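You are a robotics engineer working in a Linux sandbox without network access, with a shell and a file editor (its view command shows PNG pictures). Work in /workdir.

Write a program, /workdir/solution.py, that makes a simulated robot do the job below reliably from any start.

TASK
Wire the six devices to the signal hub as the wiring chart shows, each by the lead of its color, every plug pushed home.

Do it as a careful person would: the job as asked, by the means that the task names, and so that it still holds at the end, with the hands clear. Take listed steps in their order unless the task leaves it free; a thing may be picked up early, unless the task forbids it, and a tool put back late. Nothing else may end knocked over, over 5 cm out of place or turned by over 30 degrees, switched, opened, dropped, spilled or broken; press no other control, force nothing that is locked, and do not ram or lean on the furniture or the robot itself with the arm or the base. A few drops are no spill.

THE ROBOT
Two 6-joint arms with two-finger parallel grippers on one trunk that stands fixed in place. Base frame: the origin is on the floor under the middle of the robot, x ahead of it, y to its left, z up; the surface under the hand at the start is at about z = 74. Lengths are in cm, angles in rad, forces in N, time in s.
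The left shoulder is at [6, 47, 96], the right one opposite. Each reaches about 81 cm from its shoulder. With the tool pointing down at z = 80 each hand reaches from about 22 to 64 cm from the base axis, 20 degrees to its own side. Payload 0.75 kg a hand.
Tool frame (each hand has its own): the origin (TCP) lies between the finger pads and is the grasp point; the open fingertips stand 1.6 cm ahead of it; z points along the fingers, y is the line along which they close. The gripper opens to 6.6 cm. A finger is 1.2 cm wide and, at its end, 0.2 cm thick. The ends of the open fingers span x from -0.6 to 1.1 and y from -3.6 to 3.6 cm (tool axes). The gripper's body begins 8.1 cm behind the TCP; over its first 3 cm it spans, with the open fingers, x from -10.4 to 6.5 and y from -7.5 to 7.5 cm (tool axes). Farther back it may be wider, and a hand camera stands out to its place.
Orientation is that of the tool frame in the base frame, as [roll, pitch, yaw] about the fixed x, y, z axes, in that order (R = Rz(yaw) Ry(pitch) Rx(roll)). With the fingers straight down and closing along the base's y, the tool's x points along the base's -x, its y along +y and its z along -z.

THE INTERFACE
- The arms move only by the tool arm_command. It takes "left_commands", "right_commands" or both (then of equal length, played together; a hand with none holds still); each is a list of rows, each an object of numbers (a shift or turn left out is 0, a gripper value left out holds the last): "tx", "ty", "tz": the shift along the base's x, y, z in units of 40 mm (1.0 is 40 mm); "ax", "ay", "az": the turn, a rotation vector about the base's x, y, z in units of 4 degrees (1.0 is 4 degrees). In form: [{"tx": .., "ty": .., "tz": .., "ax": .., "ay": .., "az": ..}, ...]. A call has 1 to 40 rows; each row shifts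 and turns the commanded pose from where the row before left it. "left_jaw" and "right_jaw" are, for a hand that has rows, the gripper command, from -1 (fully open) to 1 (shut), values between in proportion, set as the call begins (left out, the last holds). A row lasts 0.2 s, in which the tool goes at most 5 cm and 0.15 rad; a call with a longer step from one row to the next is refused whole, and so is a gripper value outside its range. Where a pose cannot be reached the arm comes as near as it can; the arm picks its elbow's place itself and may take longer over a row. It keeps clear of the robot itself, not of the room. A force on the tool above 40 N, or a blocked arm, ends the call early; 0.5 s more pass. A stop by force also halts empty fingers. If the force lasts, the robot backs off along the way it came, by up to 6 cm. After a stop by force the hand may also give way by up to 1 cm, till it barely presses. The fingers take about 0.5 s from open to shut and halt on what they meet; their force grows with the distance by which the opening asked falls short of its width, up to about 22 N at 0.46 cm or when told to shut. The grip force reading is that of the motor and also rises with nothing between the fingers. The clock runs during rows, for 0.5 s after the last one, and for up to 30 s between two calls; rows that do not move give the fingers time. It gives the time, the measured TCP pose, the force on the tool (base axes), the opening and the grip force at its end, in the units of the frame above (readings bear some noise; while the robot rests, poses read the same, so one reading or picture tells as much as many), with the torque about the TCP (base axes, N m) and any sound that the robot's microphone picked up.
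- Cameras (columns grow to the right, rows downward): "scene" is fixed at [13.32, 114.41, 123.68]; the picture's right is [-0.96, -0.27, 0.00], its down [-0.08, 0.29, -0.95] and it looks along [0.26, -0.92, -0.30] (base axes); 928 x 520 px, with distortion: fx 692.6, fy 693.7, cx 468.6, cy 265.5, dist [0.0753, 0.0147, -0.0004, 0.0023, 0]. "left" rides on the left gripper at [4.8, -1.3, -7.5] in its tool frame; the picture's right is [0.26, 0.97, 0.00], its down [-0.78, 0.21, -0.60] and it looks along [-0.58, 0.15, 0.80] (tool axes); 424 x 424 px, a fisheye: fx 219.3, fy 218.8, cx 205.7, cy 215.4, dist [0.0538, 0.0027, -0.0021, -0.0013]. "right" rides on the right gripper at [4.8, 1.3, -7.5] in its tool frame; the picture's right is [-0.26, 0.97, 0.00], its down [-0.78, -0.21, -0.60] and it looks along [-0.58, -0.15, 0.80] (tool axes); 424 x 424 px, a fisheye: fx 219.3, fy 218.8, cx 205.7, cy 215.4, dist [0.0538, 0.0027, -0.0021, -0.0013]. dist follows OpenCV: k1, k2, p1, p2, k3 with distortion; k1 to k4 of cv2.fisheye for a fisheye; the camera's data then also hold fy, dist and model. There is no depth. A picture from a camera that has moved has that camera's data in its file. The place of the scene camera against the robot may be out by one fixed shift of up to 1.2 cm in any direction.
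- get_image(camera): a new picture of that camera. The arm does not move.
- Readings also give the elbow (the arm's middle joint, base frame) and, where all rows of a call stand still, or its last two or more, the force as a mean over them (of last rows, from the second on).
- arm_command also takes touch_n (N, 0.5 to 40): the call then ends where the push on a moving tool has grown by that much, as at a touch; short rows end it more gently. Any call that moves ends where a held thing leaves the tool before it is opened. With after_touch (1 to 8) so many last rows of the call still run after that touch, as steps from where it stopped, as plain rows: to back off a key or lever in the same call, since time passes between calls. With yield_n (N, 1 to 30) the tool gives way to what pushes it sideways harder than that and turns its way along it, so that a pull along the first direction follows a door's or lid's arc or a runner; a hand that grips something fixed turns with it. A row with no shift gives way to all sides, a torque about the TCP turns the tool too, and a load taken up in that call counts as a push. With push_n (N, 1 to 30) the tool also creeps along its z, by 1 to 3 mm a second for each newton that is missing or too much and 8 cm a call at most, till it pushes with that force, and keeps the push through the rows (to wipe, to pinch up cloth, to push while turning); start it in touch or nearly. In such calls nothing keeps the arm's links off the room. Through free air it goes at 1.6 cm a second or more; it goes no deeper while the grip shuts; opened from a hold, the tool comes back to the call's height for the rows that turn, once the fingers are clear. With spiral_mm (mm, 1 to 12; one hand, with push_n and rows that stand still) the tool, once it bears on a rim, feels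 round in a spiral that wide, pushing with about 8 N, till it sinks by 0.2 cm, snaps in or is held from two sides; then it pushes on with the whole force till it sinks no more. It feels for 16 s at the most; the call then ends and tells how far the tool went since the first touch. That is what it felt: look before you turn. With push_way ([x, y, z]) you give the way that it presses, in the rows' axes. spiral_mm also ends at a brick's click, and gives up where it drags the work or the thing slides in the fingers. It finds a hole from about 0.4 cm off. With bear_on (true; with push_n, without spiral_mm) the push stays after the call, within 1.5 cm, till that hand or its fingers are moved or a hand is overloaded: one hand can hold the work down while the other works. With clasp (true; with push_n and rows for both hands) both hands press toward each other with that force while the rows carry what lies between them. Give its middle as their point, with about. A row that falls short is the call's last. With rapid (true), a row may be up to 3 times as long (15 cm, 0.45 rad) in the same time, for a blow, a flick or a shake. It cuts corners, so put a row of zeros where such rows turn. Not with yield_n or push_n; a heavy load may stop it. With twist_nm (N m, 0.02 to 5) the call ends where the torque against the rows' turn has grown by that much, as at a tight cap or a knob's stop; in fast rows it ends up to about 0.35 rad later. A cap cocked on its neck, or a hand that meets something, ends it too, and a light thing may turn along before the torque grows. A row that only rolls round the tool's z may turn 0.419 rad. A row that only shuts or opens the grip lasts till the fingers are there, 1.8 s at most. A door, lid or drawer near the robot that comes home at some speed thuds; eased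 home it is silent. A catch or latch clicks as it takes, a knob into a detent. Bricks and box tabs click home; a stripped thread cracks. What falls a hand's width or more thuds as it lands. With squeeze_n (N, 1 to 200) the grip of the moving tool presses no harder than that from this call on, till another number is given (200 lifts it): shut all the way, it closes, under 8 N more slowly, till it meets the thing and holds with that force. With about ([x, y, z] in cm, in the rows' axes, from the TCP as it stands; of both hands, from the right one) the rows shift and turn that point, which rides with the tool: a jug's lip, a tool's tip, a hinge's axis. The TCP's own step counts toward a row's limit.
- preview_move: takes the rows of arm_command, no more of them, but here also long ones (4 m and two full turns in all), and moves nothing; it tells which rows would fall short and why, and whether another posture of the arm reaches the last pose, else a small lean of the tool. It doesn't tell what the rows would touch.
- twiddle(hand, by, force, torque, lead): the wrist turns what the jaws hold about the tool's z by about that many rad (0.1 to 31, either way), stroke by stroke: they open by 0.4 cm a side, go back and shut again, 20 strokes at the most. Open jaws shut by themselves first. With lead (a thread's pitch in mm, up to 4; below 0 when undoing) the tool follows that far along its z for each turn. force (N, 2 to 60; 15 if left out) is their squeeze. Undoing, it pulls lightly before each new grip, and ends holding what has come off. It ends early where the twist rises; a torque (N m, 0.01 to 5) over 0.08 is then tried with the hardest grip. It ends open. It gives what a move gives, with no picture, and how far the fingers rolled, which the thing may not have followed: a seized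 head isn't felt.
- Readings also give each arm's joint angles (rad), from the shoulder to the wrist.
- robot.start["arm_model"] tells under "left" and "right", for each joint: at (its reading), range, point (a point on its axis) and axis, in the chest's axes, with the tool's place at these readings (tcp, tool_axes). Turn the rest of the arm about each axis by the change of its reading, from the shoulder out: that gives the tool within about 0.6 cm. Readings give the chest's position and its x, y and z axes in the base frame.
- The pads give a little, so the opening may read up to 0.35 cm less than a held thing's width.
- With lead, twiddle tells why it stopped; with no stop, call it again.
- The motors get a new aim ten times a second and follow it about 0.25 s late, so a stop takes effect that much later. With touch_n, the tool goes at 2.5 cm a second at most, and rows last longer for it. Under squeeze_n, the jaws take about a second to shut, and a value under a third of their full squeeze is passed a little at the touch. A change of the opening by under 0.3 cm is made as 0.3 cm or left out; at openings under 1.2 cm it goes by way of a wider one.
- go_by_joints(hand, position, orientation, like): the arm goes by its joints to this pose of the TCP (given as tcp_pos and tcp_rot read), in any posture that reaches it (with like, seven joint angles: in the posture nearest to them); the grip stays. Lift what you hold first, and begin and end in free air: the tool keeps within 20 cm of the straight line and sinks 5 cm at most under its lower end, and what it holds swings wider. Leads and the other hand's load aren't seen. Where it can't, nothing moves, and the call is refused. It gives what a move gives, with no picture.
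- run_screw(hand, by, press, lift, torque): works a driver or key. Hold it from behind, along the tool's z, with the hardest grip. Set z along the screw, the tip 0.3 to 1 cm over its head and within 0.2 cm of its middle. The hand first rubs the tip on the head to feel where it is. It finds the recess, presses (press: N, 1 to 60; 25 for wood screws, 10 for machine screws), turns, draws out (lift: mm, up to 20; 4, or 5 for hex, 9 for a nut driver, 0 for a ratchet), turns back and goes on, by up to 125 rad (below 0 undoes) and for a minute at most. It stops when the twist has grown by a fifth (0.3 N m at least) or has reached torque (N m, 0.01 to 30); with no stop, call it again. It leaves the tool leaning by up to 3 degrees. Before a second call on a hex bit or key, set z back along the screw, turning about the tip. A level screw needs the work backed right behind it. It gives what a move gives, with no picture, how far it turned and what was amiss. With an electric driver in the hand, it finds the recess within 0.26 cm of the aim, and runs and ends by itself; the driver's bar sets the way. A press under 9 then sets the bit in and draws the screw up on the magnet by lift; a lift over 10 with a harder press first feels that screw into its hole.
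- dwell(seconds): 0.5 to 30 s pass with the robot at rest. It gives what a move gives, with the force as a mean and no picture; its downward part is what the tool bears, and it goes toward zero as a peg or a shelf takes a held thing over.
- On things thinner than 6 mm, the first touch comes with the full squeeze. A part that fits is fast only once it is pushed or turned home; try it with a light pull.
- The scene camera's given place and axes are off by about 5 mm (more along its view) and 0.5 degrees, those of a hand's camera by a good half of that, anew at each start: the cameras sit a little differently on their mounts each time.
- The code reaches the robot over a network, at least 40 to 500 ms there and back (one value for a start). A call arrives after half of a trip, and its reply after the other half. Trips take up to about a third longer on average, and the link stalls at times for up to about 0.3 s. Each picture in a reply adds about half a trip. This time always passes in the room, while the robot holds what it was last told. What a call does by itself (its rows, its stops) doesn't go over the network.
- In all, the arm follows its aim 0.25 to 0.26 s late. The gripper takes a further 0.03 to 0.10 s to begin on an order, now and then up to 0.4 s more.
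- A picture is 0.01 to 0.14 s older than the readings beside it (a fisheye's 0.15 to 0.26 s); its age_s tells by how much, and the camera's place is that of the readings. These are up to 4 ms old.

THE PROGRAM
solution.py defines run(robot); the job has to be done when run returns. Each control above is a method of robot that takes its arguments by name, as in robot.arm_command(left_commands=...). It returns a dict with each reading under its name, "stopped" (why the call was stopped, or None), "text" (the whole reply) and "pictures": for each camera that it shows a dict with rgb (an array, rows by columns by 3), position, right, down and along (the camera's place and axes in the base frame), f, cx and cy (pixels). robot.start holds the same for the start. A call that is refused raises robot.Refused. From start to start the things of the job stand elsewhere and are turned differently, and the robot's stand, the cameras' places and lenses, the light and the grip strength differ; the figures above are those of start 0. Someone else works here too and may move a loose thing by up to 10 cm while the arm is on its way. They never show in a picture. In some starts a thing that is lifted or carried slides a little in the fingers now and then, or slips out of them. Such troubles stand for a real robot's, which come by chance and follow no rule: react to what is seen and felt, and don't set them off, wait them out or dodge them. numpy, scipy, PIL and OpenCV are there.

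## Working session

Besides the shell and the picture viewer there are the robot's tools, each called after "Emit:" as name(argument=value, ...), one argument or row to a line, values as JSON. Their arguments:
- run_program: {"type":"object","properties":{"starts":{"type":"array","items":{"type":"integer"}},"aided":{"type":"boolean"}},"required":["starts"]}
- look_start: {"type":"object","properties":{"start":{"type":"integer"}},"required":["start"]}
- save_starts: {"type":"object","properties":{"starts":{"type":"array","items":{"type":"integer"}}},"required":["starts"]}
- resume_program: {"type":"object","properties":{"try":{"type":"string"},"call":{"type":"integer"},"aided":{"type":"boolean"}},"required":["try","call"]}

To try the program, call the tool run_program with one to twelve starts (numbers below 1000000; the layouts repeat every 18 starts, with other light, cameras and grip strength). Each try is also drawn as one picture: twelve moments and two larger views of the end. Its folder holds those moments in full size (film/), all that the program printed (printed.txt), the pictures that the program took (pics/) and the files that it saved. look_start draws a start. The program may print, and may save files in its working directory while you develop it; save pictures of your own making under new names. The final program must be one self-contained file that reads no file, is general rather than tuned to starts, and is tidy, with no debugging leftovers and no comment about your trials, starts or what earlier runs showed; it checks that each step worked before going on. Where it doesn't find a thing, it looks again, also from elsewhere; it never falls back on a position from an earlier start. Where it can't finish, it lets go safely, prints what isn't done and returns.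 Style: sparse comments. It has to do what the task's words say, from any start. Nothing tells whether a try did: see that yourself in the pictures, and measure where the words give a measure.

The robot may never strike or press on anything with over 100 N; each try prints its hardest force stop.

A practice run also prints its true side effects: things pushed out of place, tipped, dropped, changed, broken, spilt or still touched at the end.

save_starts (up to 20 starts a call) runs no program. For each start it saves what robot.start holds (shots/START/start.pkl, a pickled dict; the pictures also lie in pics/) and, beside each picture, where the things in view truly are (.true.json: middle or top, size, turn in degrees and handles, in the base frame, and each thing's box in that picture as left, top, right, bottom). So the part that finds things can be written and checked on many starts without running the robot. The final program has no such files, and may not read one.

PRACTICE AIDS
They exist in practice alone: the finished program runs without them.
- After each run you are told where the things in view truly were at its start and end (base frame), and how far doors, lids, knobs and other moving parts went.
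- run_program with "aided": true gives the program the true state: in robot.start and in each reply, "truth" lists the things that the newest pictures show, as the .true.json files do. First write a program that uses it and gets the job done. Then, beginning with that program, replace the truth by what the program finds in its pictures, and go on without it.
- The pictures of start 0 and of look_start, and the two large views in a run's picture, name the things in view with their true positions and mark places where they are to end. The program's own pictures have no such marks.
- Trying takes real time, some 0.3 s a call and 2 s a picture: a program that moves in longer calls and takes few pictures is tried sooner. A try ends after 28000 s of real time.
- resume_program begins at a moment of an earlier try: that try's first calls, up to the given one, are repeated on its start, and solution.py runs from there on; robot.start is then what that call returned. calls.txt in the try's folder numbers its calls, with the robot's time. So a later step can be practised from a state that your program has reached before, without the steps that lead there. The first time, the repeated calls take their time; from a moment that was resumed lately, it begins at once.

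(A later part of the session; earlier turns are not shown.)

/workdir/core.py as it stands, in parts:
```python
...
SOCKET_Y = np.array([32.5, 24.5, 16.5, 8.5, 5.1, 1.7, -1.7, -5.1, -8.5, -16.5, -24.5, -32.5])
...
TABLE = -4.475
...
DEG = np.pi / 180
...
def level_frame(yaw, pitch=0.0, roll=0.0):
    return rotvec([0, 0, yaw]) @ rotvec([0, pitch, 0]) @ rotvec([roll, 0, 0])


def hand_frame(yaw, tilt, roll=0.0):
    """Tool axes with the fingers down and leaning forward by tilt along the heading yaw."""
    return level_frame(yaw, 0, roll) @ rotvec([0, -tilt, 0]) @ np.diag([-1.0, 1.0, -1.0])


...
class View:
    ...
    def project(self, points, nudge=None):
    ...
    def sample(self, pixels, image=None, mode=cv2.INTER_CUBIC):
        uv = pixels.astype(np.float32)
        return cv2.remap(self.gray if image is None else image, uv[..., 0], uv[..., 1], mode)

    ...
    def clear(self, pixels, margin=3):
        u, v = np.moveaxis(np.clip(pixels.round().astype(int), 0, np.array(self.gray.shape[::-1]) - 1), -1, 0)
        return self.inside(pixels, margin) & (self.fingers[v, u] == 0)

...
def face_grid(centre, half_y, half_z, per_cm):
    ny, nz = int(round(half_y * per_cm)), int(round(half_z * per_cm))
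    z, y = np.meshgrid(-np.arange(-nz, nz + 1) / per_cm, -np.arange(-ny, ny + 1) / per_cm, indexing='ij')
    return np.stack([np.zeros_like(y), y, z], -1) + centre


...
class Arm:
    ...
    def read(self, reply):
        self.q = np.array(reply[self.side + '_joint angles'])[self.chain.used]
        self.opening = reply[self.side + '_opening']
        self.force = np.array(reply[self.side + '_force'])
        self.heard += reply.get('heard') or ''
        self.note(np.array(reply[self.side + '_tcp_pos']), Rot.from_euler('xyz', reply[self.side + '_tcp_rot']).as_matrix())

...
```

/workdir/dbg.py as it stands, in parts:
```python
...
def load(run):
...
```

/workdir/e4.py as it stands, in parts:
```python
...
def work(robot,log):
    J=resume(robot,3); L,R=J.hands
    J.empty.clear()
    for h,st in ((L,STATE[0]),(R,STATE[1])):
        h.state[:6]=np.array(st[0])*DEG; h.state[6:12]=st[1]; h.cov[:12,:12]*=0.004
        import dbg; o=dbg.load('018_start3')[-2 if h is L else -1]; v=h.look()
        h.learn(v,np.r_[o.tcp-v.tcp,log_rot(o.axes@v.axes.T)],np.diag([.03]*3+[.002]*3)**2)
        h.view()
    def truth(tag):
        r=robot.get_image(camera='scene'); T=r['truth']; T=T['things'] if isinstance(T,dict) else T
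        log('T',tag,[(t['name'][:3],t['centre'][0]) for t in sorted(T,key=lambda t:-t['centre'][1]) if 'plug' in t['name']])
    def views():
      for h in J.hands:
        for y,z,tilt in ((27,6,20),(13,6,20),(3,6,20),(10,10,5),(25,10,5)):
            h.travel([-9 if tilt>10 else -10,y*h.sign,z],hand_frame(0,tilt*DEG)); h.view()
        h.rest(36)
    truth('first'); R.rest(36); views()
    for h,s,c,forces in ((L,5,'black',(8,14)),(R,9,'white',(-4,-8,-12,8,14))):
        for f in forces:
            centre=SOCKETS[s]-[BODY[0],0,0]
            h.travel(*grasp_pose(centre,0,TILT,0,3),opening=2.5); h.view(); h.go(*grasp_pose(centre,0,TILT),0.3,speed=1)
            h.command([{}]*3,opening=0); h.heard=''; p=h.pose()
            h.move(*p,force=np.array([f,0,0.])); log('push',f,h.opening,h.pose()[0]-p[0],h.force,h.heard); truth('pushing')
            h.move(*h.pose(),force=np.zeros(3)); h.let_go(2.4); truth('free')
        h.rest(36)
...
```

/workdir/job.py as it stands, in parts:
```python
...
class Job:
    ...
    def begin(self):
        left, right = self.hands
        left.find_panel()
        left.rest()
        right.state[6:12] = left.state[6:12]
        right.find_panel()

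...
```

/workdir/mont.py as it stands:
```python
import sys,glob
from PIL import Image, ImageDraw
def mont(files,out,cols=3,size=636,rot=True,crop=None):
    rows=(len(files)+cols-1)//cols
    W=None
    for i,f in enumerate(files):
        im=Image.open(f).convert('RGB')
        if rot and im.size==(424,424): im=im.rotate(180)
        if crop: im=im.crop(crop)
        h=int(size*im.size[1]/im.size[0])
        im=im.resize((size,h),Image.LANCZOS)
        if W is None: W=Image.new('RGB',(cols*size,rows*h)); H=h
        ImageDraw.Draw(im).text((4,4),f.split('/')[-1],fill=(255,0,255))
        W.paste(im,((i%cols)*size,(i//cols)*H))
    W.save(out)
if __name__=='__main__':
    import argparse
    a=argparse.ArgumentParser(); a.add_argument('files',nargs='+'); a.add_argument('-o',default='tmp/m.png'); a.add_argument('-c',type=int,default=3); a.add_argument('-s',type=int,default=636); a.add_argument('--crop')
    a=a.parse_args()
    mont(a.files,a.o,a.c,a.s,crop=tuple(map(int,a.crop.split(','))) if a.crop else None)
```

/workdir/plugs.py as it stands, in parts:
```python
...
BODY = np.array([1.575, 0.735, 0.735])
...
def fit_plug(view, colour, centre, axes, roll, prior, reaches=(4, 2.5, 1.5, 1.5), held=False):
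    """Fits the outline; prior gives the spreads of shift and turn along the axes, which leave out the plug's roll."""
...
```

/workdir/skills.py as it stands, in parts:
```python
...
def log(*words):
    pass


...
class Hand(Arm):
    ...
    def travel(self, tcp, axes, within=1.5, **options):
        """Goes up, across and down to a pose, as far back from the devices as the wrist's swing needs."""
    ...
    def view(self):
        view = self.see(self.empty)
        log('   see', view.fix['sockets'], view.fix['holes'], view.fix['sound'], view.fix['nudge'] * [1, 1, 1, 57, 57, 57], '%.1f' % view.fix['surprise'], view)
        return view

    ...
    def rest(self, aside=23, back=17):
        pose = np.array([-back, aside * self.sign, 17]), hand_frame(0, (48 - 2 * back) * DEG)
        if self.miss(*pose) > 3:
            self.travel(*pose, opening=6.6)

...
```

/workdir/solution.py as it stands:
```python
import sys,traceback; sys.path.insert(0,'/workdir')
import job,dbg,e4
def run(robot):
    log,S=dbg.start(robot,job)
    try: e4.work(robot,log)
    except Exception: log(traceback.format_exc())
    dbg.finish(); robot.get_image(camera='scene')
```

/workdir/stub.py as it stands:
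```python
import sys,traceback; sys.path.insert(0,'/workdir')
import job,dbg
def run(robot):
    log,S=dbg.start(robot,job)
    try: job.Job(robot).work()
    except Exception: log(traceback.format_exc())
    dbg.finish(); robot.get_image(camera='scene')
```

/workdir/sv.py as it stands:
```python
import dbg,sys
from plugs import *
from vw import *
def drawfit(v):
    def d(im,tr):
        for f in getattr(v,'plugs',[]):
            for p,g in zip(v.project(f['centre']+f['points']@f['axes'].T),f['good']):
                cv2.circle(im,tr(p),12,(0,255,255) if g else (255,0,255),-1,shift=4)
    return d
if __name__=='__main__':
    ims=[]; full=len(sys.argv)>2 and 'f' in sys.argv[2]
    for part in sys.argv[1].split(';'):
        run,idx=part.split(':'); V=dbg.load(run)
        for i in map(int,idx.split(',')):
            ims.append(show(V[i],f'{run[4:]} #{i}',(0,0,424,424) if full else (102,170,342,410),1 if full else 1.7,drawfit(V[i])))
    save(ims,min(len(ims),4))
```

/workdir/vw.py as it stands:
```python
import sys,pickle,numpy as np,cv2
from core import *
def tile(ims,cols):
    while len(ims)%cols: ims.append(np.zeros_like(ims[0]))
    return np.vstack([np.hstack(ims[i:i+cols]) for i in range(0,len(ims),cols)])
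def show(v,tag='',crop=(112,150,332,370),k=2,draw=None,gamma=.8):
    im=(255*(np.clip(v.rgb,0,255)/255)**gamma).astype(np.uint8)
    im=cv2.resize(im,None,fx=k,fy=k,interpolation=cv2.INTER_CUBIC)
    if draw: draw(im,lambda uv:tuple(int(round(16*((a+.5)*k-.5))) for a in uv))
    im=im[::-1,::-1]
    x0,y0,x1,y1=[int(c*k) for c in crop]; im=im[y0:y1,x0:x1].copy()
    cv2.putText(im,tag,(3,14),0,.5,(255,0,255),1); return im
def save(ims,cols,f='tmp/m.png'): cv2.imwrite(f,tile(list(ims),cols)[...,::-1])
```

```bash
cd /workdir && grep -v "   go " runs/020_start3/log.txt | cut -c1-200
```

```text
   see [] 0 False [0. 0. 0. 0. 0. 0.] 0.0 #0
   see [] 0 False [0. 0. 0. 0. 0. 0.] 0.0 #1
T first [('yel', 50.2), ('bla', 50.3), ('red', 50.3), ('yel', 50.4), ('red', 50.4), ('bla', 50.1), ('whi', 50.4), ('blu', 50.4), ('whi', 50.4), ('blu', 50.3)]
   see [] 13 True [-0.13  0.01 -0.01  0.02  0.14 -0.11] 1.3 #2
   see [] 10 True [-0.03  0.07  0.   -0.02  0.02 -0.15] 0.8 #3
   see [] 13 True [-0.05  0.01  0.03 -0.14  0.01  0.05] 0.7 #4
   see [] 6 False [ 0.02 -0.02  0.07  0.04 -0.15 -0.09] 1.0 #5
   see [] 7 True [-0.01  0.03  0.01  0.   -0.01  0.02] 0.3 #6
   see [] 16 True [-0.15  0.09 -0.06 -0.12  0.21  0.08] 1.6 #7
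   see [] 16 True [-0.06 -0.02 -0.1  -0.02  0.21  0.11] 1.3 #8
   see [] 17 True [-0.13 -0.04 -0.05 -0.13  0.22  0.12] 1.5 #9
   see [] 5 False [ 0.04 -0.01  0.   -0.05 -0.1   0.03] 0.6 #10
   see [] 10 True [ 0.05  0.04 -0.08 -0.13  0.04  0.13] 1.1 #11
   see [] 20 True [-0.09 -0.06 -0.02  0.    0.09  0.08] 1.1 #12
push 8 1.39 [ 0.01 -0.02 -0.01] [-7.4  7.2  0.9] 
T pushing [('yel', 50.2), ('bla', 50.3), ('red', 50.3), ('yel', 50.4), ('red', 50.4), ('bla', 50.1), ('whi', 50.4), ('blu', 50.4), ('whi', 50.4), ('blu', 50.3)]
T free [('yel', 50.2), ('bla', 50.3), ('red', 50.3), ('yel', 50.4), ('red', 50.4), ('bla', 50.1), ('whi', 50.4), ('blu', 50.4), ('whi', 50.4), ('blu', 50.3)]
   see [] 18 True [-0.03 -0.01 -0.01  0.04  0.05  0.08] 0.5 #13
push 14 1.39 [ 0.13 -0.03 -0.03] [  1.  -11.5   0.7] 
T pushing [('yel', 50.2), ('bla', 50.3), ('red', 50.3), ('yel', 50.4), ('red', 50.4), ('bla', 50.2), ('whi', 50.4), ('blu', 50.4), ('whi', 50.4), ('blu', 50.3)]
T free [('yel', 50.2), ('bla', 50.3), ('red', 50.3), ('yel', 50.4), ('red', 50.4), ('bla', 50.2), ('whi', 50.4), ('blu', 50.4), ('whi', 50.4), ('blu', 50.3)]
   see [] 25 True [-0.12  0.06 -0.04  0.07  0.11  0.14] 1.2 #14
push -4 1.39 [ 0.    0.02 -0.01] [-7.6 -3.7  8.9] 
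T pushing [('yel', 50.2), ('bla', 50.3), ('red', 50.3), ('yel', 50.4), ('red', 50.4), ('bla', 50.2), ('whi', 50.4), ('blu', 50.4), ('whi', 50.4), ('blu', 50.3)]
T free [('yel', 50.2), ('bla', 50.3), ('red', 50.3), ('yel', 50.4), ('red', 50.4), ('bla', 50.2), ('whi', 50.4), ('blu', 50.4), ('whi', 50.4), ('blu', 50.3)]
   see [] 25 True [-0.05  0.05 -0.01  0.08  0.05 -0.  ] 0.8 #15
push -8 1.38 [ 0.    0.03 -0.01] [-3.2 -2.8  5.6] 
T pushing [('yel', 50.2), ('bla', 50.3), ('red', 50.3), ('yel', 50.4), ('red', 50.4), ('bla', 50.2), ('whi', 50.4), ('blu', 50.4), ('whi', 50.4), ('blu', 50.3)]
T free [('yel', 50.2), ('bla', 50.3), ('red', 50.3), ('yel', 50.4), ('red', 50.4), ('bla', 50.2), ('whi', 50.4), ('blu', 50.4), ('whi', 50.4), ('blu', 50.3)]
   see [] 25 True [-0.02  0.02 -0.02  0.03  0.03  0.05] 0.4 #16
push -12 1.38 [ 0.    0.03 -0.02] [-0.2 -0.9  9.1] 
T pushing [('yel', 50.2), ('bla', 50.3), ('red', 50.3), ('yel', 50.4), ('red', 50.4), ('bla', 50.2), ('whi', 50.4), ('blu', 50.4), ('whi', 50.4), ('blu', 50.3)]
T free [('yel', 50.2), ('bla', 50.3), ('red', 50.3), ('yel', 50.4), ('red', 50.4), ('bla', 50.2), ('whi', 50.4), ('blu', 50.4), ('whi', 50.4), ('blu', 50.3)]
   see [] 25 True [-0.1   0.04 -0.02 -0.    0.12  0.07] 1.2 #17
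push 8 1.38 [-0. -0.  0.] [-13.3  -4.3   6.4] 
T pushing [('yel', 50.2), ('bla', 50.3), ('red', 50.3), ('yel', 50.4), ('red', 50.4), ('bla', 50.2), ('whi', 50.4), ('blu', 50.4), ('whi', 50.4), ('blu', 50.3)]
T free [('yel', 50.2), ('bla', 50.3), ('red', 50.3), ('yel', 50.4), ('red', 50.4), ('bla', 50.2), ('whi', 50.4), ('blu', 50.4), ('whi', 50.4), ('blu', 50.3)]
   see [] 25 True [-0.05 -0.01  0.01  0.02  0.06 -0.09] 0.6 #18
push 14 1.39 [ 0.01 -0.04  0.02] [-11.1  -3.7   0.9] 
T pushing [('yel', 50.2), ('bla', 50.3), ('red', 50.3), ('yel', 50.4), ('red', 50.4), ('bla', 50.2), ('whi', 50.4), ('blu', 50.4), ('whi', 50.4), ('blu', 50.3)]
T free [('yel', 50.2), ('bla', 50.3), ('red', 50.3), ('yel', 50.4), ('red', 50.4), ('bla', 50.2), ('whi', 50.4), ('blu', 50.4), ('whi', 50.4), ('blu', 50.3)]
```

```bash
cd /workdir && python3 - <<'P'
s=open('e4.py').read()
s=s.replace("R.rest(36); views()","R.rest(36)").replace("((L,5,'black',(8,14)),(R,9,'white',(-4,-8,-12,8,14)))","((L,0,'yellow',(14,20,26)),(L,2,'red',(20,26)),(L,5,'black',(20,26)),(R,10,'blue',(20,26,-18,20,-26,20,26)))").replace("        h.rest(36)\nimport re","        if s==5: h.rest(36)\nimport re").replace("; truth('pushing')","")
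open('e4.py','w').write(s)
P
```

```text
(no output)
```

Emit:
resume_program(
  try="018_start3",
  call=607,
  aided=true,
)

```text
start 3: the program ran to its end; ended at 1098 s after 147 calls; force stops 0; side effects: none; picture: runs/021_start3/film.png
truly, at the start (base frame, cm): yellow lead middle [34.5, -16.7, 74.4]; yellow plug middle [47.0, -14.3, 74.7], turned -95.0 degrees; yellow plug middle [45.9, -22.3, 74.7], turned -98.0 degrees; black lead middle [31.7, -14.0, 74.3]; black plug middle [43.8, -10.4, 74.7], turned -92.0 degrees; black plug middle [43.7, -18.4, 74.7], turned -93.0 degrees; red lead middle [32.6, 19.0, 74.5]; red plug middle [45.4, 19.8, 74.8], turned -103.0 degrees; red plug middle [43.2, 12.1, 74.7], turned -107.0 degrees; white lead middle [33.2, -2.1, 74.3]; white plug middle [44.9, 2.8, 74.7], turned -86.0 degrees; white plug middle [45.5, -5.2, 74.7], turned -86.0 degrees; blue lead middle [35.1, 25.4, 74.3]; blue plug middle [44.8, 33.3, 74.7], turned -71.0 degrees; blue plug middle [48.0, 25.9, 74.7], turned -71.0 degrees; green lead middle [39.3, -45.5, 74.3]
truly, at the end (base frame, cm): yellow lead middle [40.0, 16.5, 76.2]; yellow plug middle [50.4, 28.4, 78.5], turned -89.0 degrees; yellow plug middle [50.4, 4.5, 78.5], turned -90.0 degrees; black lead middle [42.0, 11.8, 78.5]; black plug middle [50.3, 20.5, 78.4], turned -90.0 degrees; black plug middle [50.4, -2.3, 78.4], turned -89.0 degrees; red lead middle [38.7, 6.8, 76.0]; red plug middle [50.4, 12.5, 78.4], turned -89.0 degrees; red plug middle [50.4, 1.1, 78.5], turned -89.0 degrees; white lead middle [39.0, -13.1, 75.8]; white plug middle [50.4, -5.7, 78.5], turned -90.0 degrees; white plug middle [50.4, -20.5, 78.5], turned -90.0 degrees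; blue lead middle [39.1, -20.2, 76.0]; blue plug middle [50.4, -12.5, 78.5], turned -90.0 degrees; blue plug middle [50.4, -28.5, 78.5], turned -90.0 degrees; green lead middle [40.7, -22.8, 76.3]
```

```bash
cd /workdir && grep -vE "   (go|see) " runs/021_start3/log.txt | cut -c1-200 | tr -d "'(),"
```

```text
T first [yel 50.2 bla 50.3 red 50.3 yel 50.4 red 50.4 bla 50.1 whi 50.4 blu 50.4 whi 50.4 blu 50.3]
push 14 1.39 [ 0.04 -0.01 -0.02] [-11.4   2.8   0.5] 
T free [yel 50.3 bla 50.3 red 50.3 yel 50.4 red 50.4 bla 50.1 whi 50.4 blu 50.4 whi 50.4 blu 50.3]
push 20 1.39 [ 0.01 -0.04  0.  ] [-13.9   0.8  -1.9] 
T free [yel 50.4 bla 50.3 red 50.3 yel 50.4 red 50.4 bla 50.1 whi 50.4 blu 50.4 whi 50.4 blu 50.3]
push 26 1.38 [ 0.02 -0.04  0.05] [-23.6   4.7  -0.9] 
T free [yel 50.4 bla 50.3 red 50.3 yel 50.4 red 50.4 bla 50.1 whi 50.4 blu 50.4 whi 50.4 blu 50.3]
push 20 1.39 [-0.01 -0.02  0.  ] [-11.8   4.3  -1.9] 
T free [yel 50.4 bla 50.3 red 50.3 yel 50.4 red 50.4 bla 50.1 whi 50.4 blu 50.4 whi 50.4 blu 50.3]
push 26 1.38 [ 0.06 -0.03  0.02] [-19.4   8.7  -2. ] 
T free [yel 50.4 bla 50.3 red 50.4 yel 50.4 red 50.4 bla 50.1 whi 50.4 blu 50.4 whi 50.4 blu 50.3]
push 20 1.39 [ 0.06 -0.02 -0.01] [-12.3   8.9  -0.1] 
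T free [yel 50.4 bla 50.3 red 50.4 yel 50.4 red 50.4 bla 50.2 whi 50.4 blu 50.4 whi 50.4 blu 50.3]
push 26 1.4 [ 0.19 -0.04  0.  ] [-14.2   4.2   0.9] 
T free [yel 50.4 bla 50.3 red 50.4 yel 50.4 red 50.4 bla 50.4 whi 50.4 blu 50.4 whi 50.4 blu 50.3]
push 20 1.39 [ 0.11 -0.06 -0.01] [-16.8  -2.5   0.7] 
T free [yel 50.4 bla 50.3 red 50.4 yel 50.4 red 50.4 bla 50.4 whi 50.4 blu 50.4 whi 50.4 blu 50.4]
push 26 1.38 [ 0.03 -0.09  0.05] [-26.2  -5.8  -0.3] 
T free [yel 50.4 bla 50.3 red 50.4 yel 50.4 red 50.4 bla 50.4 whi 50.4 blu 50.4 whi 50.4 blu 50.4]
push -18 1.39 [-0.15  0.06 -0.06] [11.5  2.6  3. ] 
T free [yel 50.4 bla 50.3 red 50.4 yel 50.4 red 50.4 bla 50.4 whi 50.4 blu 50.4 whi 50.4 blu 50.2]
push 20 1.38 [ 0.12 -0.11  0.08] [-13.9  -2.4  -2.8] 
T free [yel 50.4 bla 50.3 red 50.4 yel 50.4 red 50.4 bla 50.4 whi 50.4 blu 50.4 whi 50.4 blu 50.4]
push -26 1.38 [-0.1   0.1  -0.15] [13.2 -0.3  6.1] 
T free [yel 50.4 bla 50.3 red 50.4 yel 50.4 red 50.4 bla 50.4 whi 50.4 blu 50.4 whi 50.4 blu 50.3]
push 20 1.38 [ 0.03 -0.06  0.05] [-11.5   0.6  -2.1] 
T free [yel 50.4 bla 50.3 red 50.4 yel 50.4 red 50.4 bla 50.4 whi 50.4 blu 50.4 whi 50.4 blu 50.3]
push 26 1.39 [ 0.1  -0.07  0.11] [-27.9  -5.5   3.3] 
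T free [yel 50.4 bla 50.3 red 50.4 yel 50.4 red 50.4 bla 50.4 whi 50.4 blu 50.4 whi 50.4 blu 50.4]
```

```bash
cd /workdir && cat > t8.py <<'P'
import dbg,sys,time
from plugs import *
from vw import *
from sv import drawfit
V=dbg.load('020_start3'); W={'yellow': (0, 3), 'black': (1, 5), 'red': (2, 4), 'white': (6, 9), 'blue': (8, 10), 'green': (7, 11)}
C={s:c for c,ss in W.items() for s in ss}; ims=[]; R={s:[] for s in range(12)}
for i in range(2,12):
    v=V[i]; v.plugs=[]
    for s in range(12):
        home=np.array([-BODY[0],SOCKET_Y[s],0])
        if abs(home[1]-v.eye[1])>13 or not v.clear(v.project(home)): continue
        F=[fit_plug(v,C[s],home-[out,0,0],np.eye(3),roll*DEG,[.3,.05,.05,.2,.03,.03],(3,2,1.5,1.5)) for roll in (-30,0,30) for out in (0,.4)]
        f=max(F,key=lambda f:f['share']); v.plugs.append(f); R[s].append('#%d %.2f/%.2f'%(i,home[0]-f['centre'][0],f['share']))
    ims.append(show(v,f'#{i}',(82,150,362,310),2,drawfit(v)))
for s,t in zip(R,[.17,.12,.1,0,0,.3,0,'?',0,0,.12,'?']): print(s,C[s],t,R[s])
save(ims[:9],3)
P
rm -f tmp/m.png; python3 t8.py
```

```text
0 yellow 0.17 ['#2 0.21/1.00', '#6 0.28/1.00']
1 black 0.12 ['#2 0.26/1.00', '#6 0.23/1.00']
2 red 0.1 ['#3 0.31/1.00', '#5 0.40/1.00']
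3 yellow 0 ['#3 0.15/0.94', '#4 0.21/0.98', '#5 0.23/1.00']
4 red 0 ['#4 0.20/0.92', '#5 0.26/1.00']
5 black 0.3 ['#4 0.46/0.42']
6 white 0 ['#4 0.17/0.90', '#9 0.30/1.00']
7 green ? ['#9 0.11/1.00', '#10 0.14/1.00']
8 blue 0 ['#9 0.13/1.00', '#10 0.15/1.00']
9 white 0 ['#8 0.12/1.00', '#10 0.19/1.00']
10 blue 0.12 ['#7 0.22/1.00', '#11 0.22/1.00']
11 green ? ['#7 0.15/1.00', '#11 0.15/1.00']
```

View /workdir/tmp/m.png

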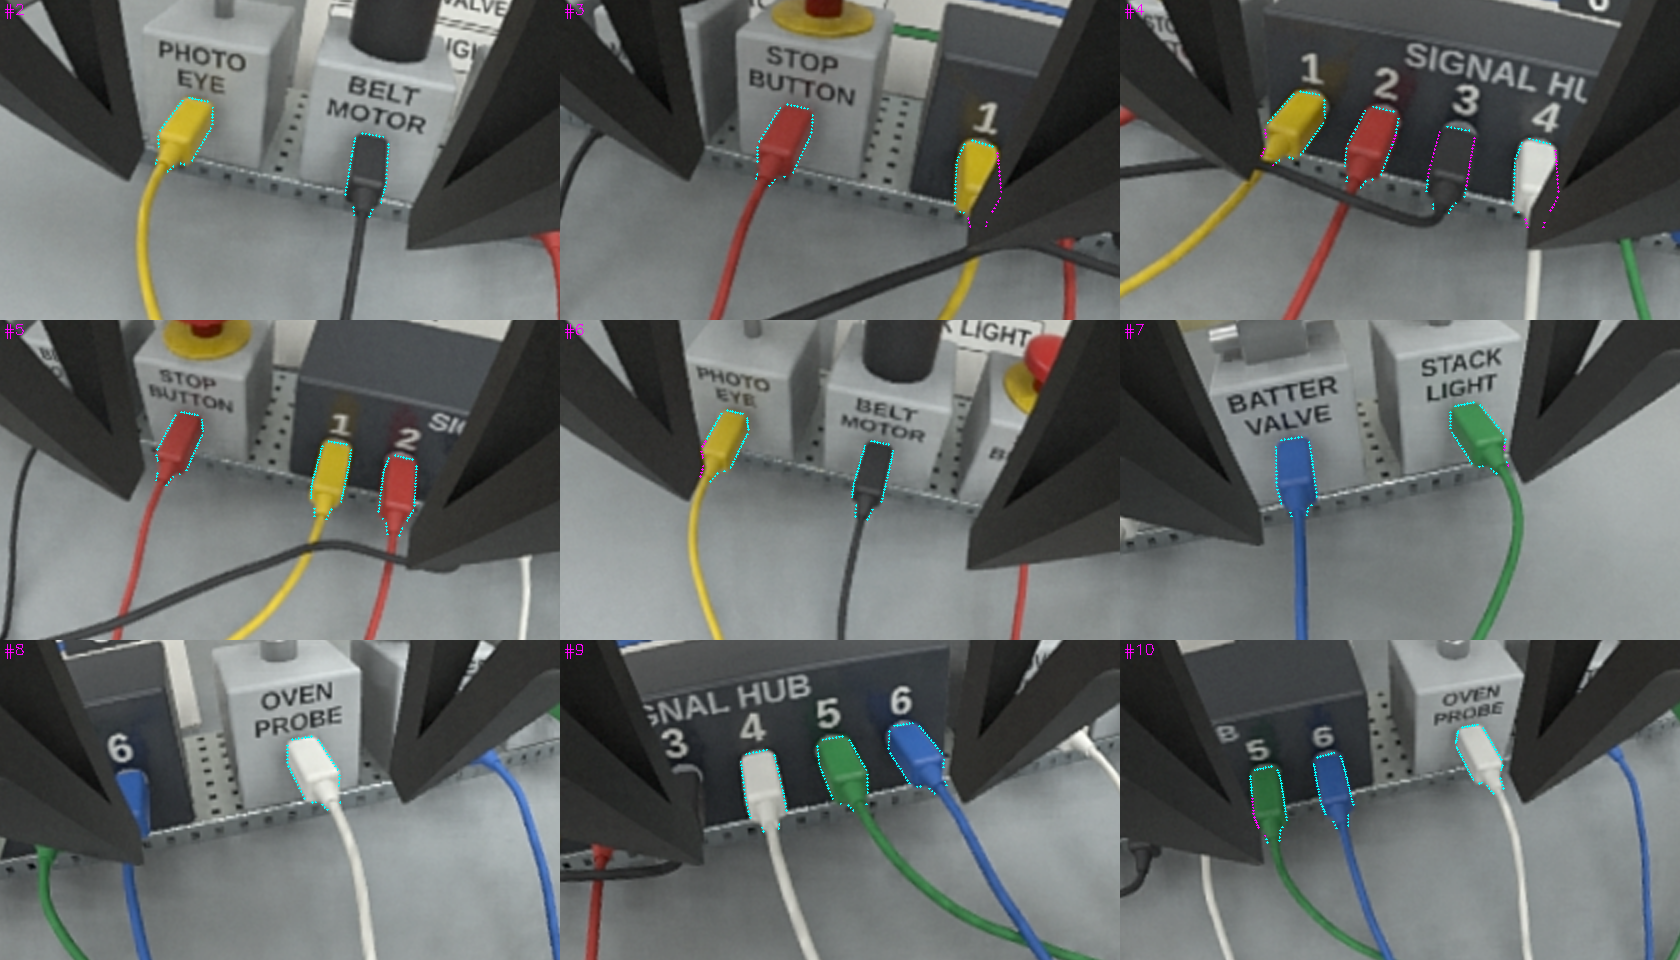

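```bash
cd /workdir && cat > e5.py <<'P'
from job import *
import job
def work(robot,log):
    J=Job(robot); J.begin(); L,R=J.hands; R.rest(40)
    for h in (L,R):
        for p,t,yaw in (((-4,8,22),30,0),((-4,3,26),30,0),((-6,8,24),45,-10),((0,6,28),20,0)):
            try: h.travel(np.multiply(p,[1,h.sign,1]),hand_frame(yaw*DEG*h.sign,t*DEG)); h.view()
            except Failed as e: log('FAILED',e)
        for y in (32.5,24.5,16.5,4):
            h.travel([-10,y*h.sign,4],hand_frame(0,25*DEG)); h.view()
        h.rest(40)
P
sed 's/import job,dbg/import job,dbg,e5/; s/job.Job(robot).work()/e5.work(robot,log)/' stub.py > solution.py
```

```text
(no output)
```

Emit:
run_program(
  starts=[1],
  aided=true,
)

```text
start 1: the program ran to its end; ended at 54 s after 37 calls; force stops 0; side effects: none; picture: runs/022_start1/film.png
truly, at the start (base frame, cm): yellow lead middle [27.6, -6.1, 74.4]; yellow plug middle [40.3, -6.3, 74.7], turned -109.0 degrees; yellow plug middle [37.6, -13.8, 74.8], turned -110.0 degrees; black lead middle [35.4, -12.7, 74.3]; black plug middle [48.0, -11.5, 74.7], turned -103.0 degrees; black plug middle [46.2, -19.3, 74.7], turned -103.0 degrees; red lead middle [30.6, 15.2, 74.3]; red plug middle [42.9, 19.5, 74.7], turned -86.0 degrees; red plug middle [42.4, 12.4, 74.7], turned -84.0 degrees; white lead middle [33.0, 5.0, 74.3]; white plug middle [45.4, 6.3, 74.7], turned -103.0 degrees; white plug middle [44.1, -1.2, 74.7], turned -106.0 degrees; blue lead middle [27.2, 31.3, 74.3]; blue plug middle [39.8, 32.4, 74.7], turned -103.0 degrees; blue plug middle [38.0, 24.6, 74.7], turned -103.0 degrees; green lead middle [33.9, -30.4, 74.3]
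truly, at the end (base frame, cm): yellow lead middle [27.6, -6.1, 74.4]; yellow plug middle [40.3, -6.3, 74.7], turned -109.0 degrees; yellow plug middle [37.6, -13.8, 74.8], turned -110.0 degrees; black lead middle [35.4, -12.7, 74.3]; black plug middle [48.0, -11.5, 74.7], turned -103.0 degrees; black plug middle [46.2, -19.3, 74.7], turned -103.0 degrees; red lead middle [30.6, 15.2, 74.3]; red plug middle [42.9, 19.5, 74.7], turned -86.0 degrees; red plug middle [42.4, 12.4, 74.7], turned -84.0 degrees; white lead middle [33.0, 5.0, 74.3]; white plug middle [45.4, 6.3, 74.7], turned -103.0 degrees; white plug middle [44.1, -1.2, 74.7], turned -106.0 degrees; blue lead middle [27.2, 31.3, 74.3]; blue plug middle [39.8, 32.4, 74.7], turned -103.0 degrees; blue plug middle [38.0, 24.6, 74.7], turned -103.0 degrees; green lead middle [33.9, -30.4, 74.3]
```

```bash
cd /workdir && grep -E "see|FAIL" runs/022_start1/log.txt | cut -c1-100; rm -f tmp/m.png; python3 sv.py "022_start1:2,3,4,5,6,7,8,9,10,11,12,13" f
```

```text
   see [2, 3, 0, 1] 9 True [-0.09 -0.18  0.05 -0.1   0.11 -0.38] 0.7 #2
FAILED out of reach
   see [1, 2, 3, 4, 5, 6, 7, 8, 9] 0 True [ 0.02 -0.01 -0.04  0.02 -0.01  0.  ] 0.4 #3
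FAILED out of reach
   see [0] 14 True [ 0.09 -0.05  0.16  0.04 -0.08 -0.07] 1.4 #4
   see [1] 16 True [-0.06  0.05  0.03 -0.    0.1   0.22] 1.1 #5
   see [2] 15 True [ 0.01 -0.02  0.04  0.07 -0.05  0.14] 0.7 #6
   see [3, 4, 5] 16 True [ 0.08  0.02  0.07 -0.09  0.28 -0.08] 1.1 #7
   see [8, 9, 10, 11] 12 True [-0.15  0.17  0.05  0.11  0.17  0.41] 0.8 #8
   see [2, 9, 10] 0 True [ 0.06  0.1  -0.    0.   -0.07  0.06] 0.8 #9
   see [2, 3, 4, 5, 6, 7, 8, 9, 10] 0 True [ 0.01  0.02 -0.02 -0.   -0.01 -0.01] 0.2 #10
FAILED out of reach
   see [11] 18 True [ 0.1  -0.05  0.14  0.06 -0.24 -0.22] 1.3 #11
   see [10] 19 True [-0.01 -0.03  0.01 -0.01 -0.03 -0.04] 0.4 #12
   see [9] 20 True [ 0.06 -0.06  0.   -0.02 -0.02  0.08] 0.9 #13
   see [6, 7, 8] 21 True [ 0.01 -0.03  0.03 -0.08  0.15  0.05] 0.6 #14
```

View /workdir/tmp/m.png

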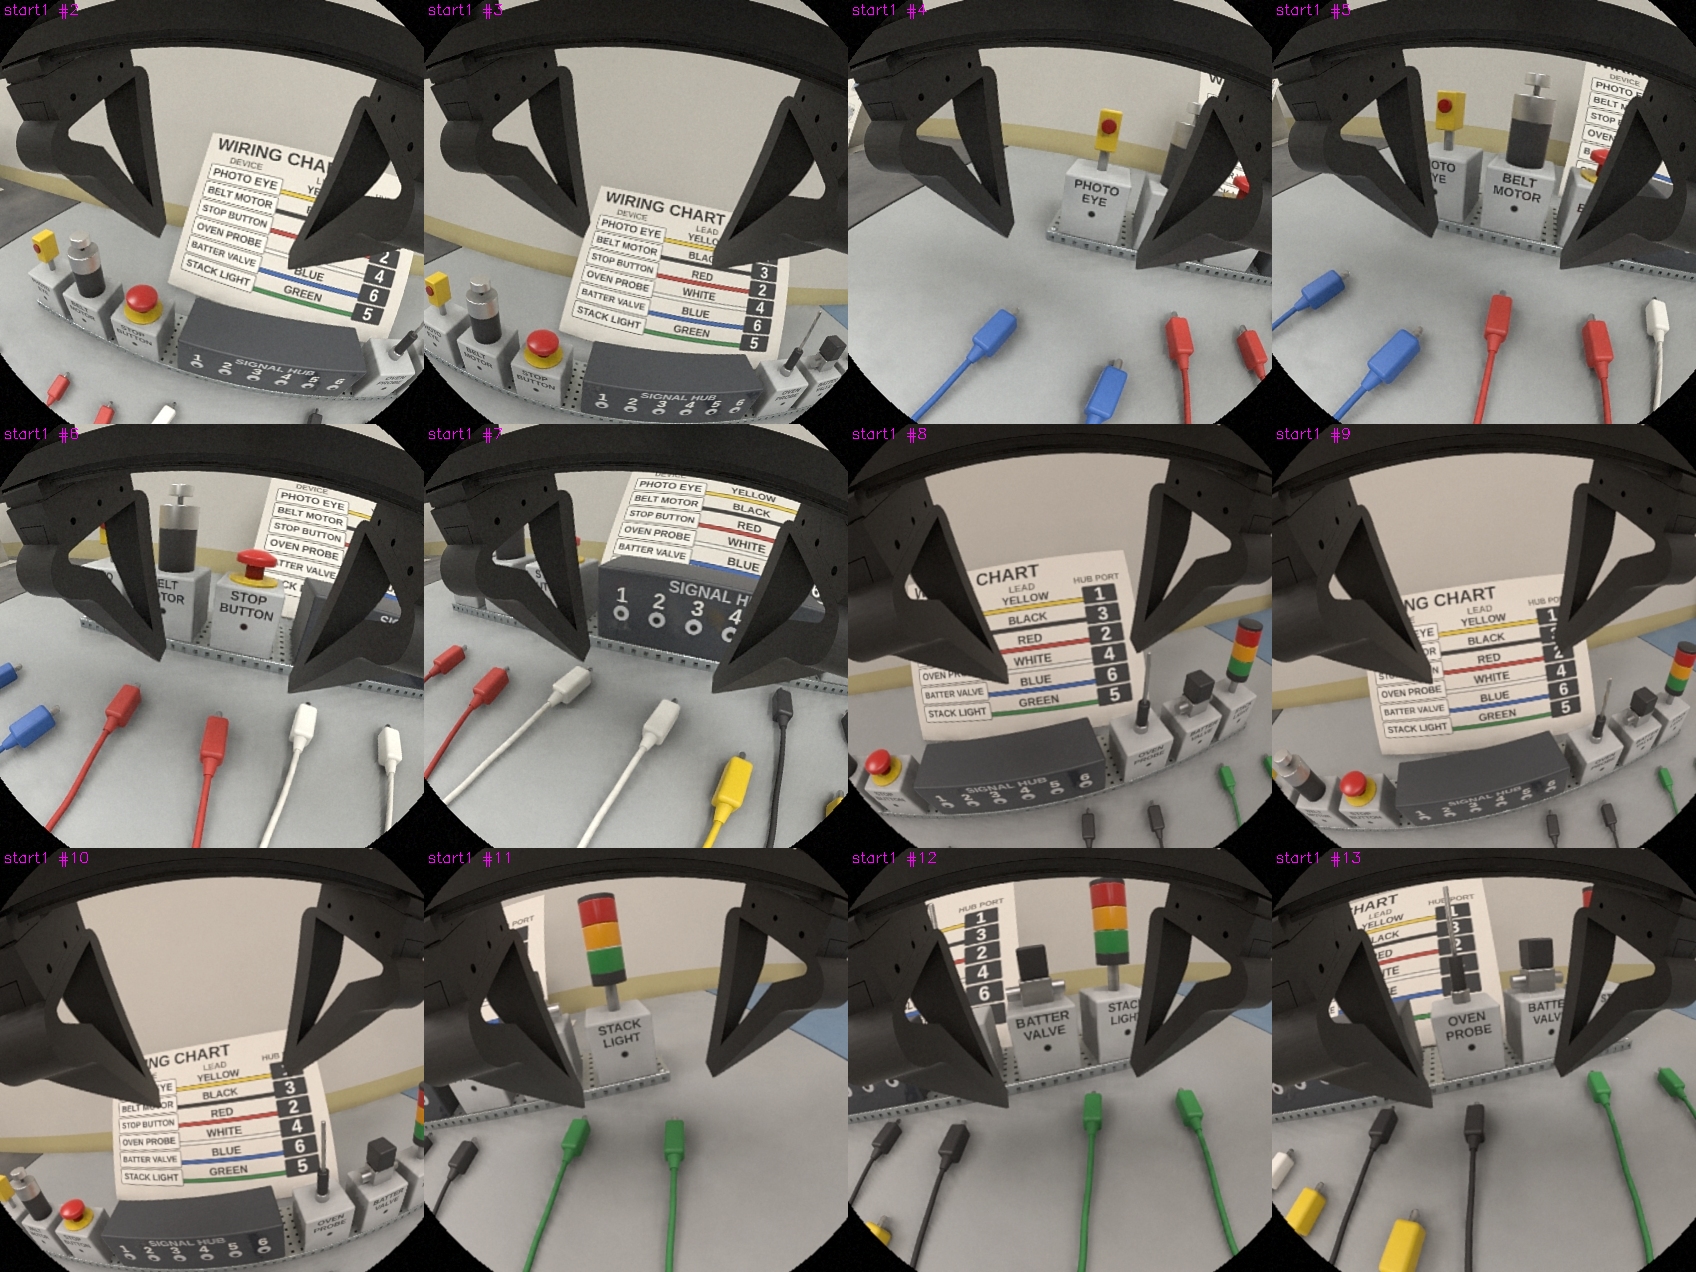

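```bash
cd /workdir && cat > t9.py <<'P'
import dbg,sys
from plugs import *
from vw import *
from scipy.optimize import minimize
V=dbg.load('022_start1'); vs=[V[i] for i in (2,3,8,9,10)]
def grid(x0,lean,k=8):
    v,u=np.meshgrid(np.arange(30,0,-1/k),np.arange(-20,20,1/k),indexing='ij')
    return np.stack([x0+v*np.sin(lean),-u,TABLE+v*np.cos(lean)],-1)
def cost(p):
    G=grid(*p,k=4)[25:95,25:135]; I=[];M=[]
    for v in vs:
        uv=v.project(G); a=v.sample(uv); I.append(cv2.GaussianBlur(a,(0,0),1)-cv2.GaussianBlur(a,(0,0),3)); M.append(cv2.erode(v.clear(uv).astype(np.uint8),np.ones((9,9)))>0)
    return -np.mean([np.corrcoef(I[a][M[a]&M[b]],I[b][M[a]&M[b]])[0,1] for a,b in itertools.combinations(range(5),2)])
best=min((cost((x,l*DEG)),x,l*DEG) for x in np.arange(8,14,.7) for l in range(10,40,3)); print(best)
r=minimize(cost,best[1:],method='Nelder-Mead'); print(r.fun,r.x[0],r.x[1]/DEG)
ims=[]
for v in (vs[0],vs[2]):
    im=v.sample(v.project(grid(*r.x,k=20)),v.rgb).clip(0,255).astype(np.uint8)
    for u in range(-20,20,2): cv2.putText(im,str(u),((u+20)*20,595),0,.35,(255,0,255)); cv2.line(im,((u+20)*20,575),((u+20)*20,585),(255,0,255))
    for w in range(0,30,1): cv2.putText(im,str(w),(12,(30-w)*20+4),0,.35,(255,0,255)); cv2.line(im,(0,(30-w)*20),(8,(30-w)*20),(255,0,255))
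    ims.append(im)
L=[]
for i,s in ((4,0),(5,1),(6,2),(13,9),(12,10),(11,11)):
    v=V[i]; L.append(cv2.resize(v.sample(v.project(face_grid(np.array([-.1,SOCKET_Y[s],2.]),3.3,3.3,40)),v.rgb).clip(0,255).astype(np.uint8),(266,266)))
L=np.hstack(L); cv2.imwrite('tmp/m.png',np.vstack([np.hstack(ims)[:,:1596],L])[...,::-1])
P
rm -f tmp/m.png; python3 t9.py; python3 -c "
import PIL; from PIL import ImageFont, features; print(PIL.__version__, features.check('freetype2'), ImageFont.load_default(20))"
```

```text
(-0.9394172058451977, 13.599999999999994, 0.4886921905584123)
-0.9406627377602943 13.679988849163045 27.300539982318888
12.3.0 True <PIL.ImageFont.FreeTypeFont object at 0x7f991b169940>
```

View /workdir/tmp/m.png

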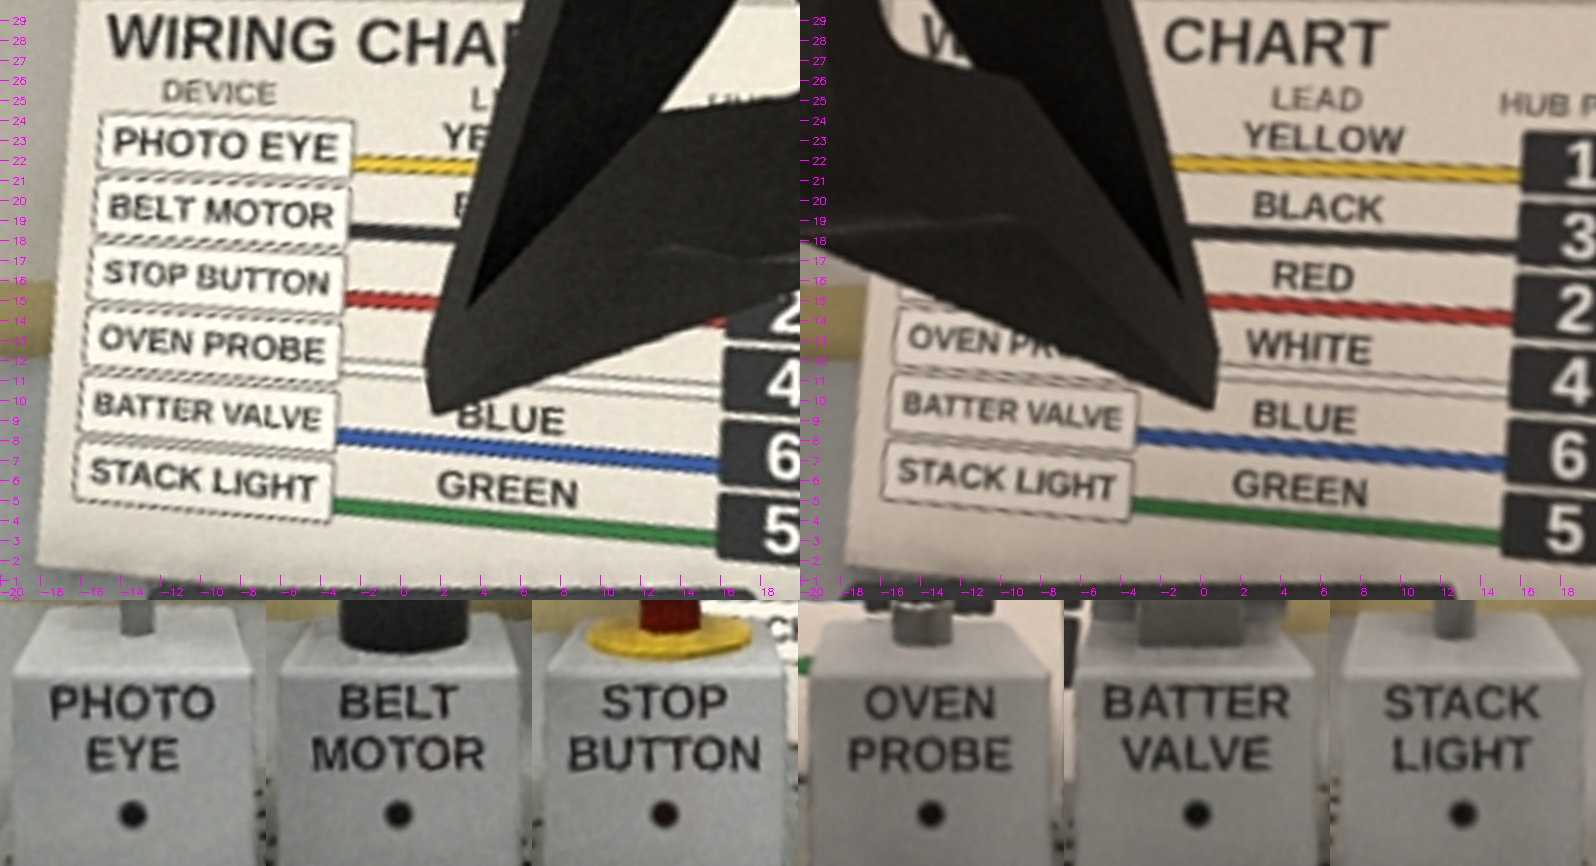

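```bash
cd /workdir && python3 - <<'P'
s=open('t9.py').read()
s=s.replace("""def grid(x0,lean,k=8):
    v,u=np.meshgrid(np.arange(30,0,-1/k),np.arange(-20,20,1/k),indexing='ij')
    return np.stack([x0+v*np.sin(lean),-u,TABLE+v*np.cos(lean)],-1)""","""def grid(x0,lean,yaw,k=8):
    v,u=np.meshgrid(np.arange(30,0,-1/k),np.arange(-20,20,1/k),indexing='ij')
    return np.stack([v*np.sin(lean),-u,v*np.cos(lean)],-1)@level_frame(yaw).T+[x0,-2,TABLE]""")
s=s.replace("best=min((cost((x,l*DEG)),x,l*DEG) for x in np.arange(8,14,.7) for l in range(10,40,3)); print(best)","best=(0,13.6,27*DEG,0.05)").replace("r.x[1]/DEG","r.x[1:]/DEG")
s=s[:s.index("L=[]")]+"cv2.imwrite('tmp/m.png',np.hstack(ims)[...,::-1])\n"
open('t9.py','w').write(s)
P
rm -f tmp/m.png; python3 t9.py; cp tmp/m.png tmp/m1.png; python3 mont.py $(for i in 0 1 2 3 4 5 6 7 8 9 10 11 12 13 14 15 16 17; do echo shots/$i/pics/000_scene.png; done) -c 6 -s 300 --crop 100,60,520,440
```

```text
-0.9352541852316822 14.17430379955697 [25.76 -0.27]
```

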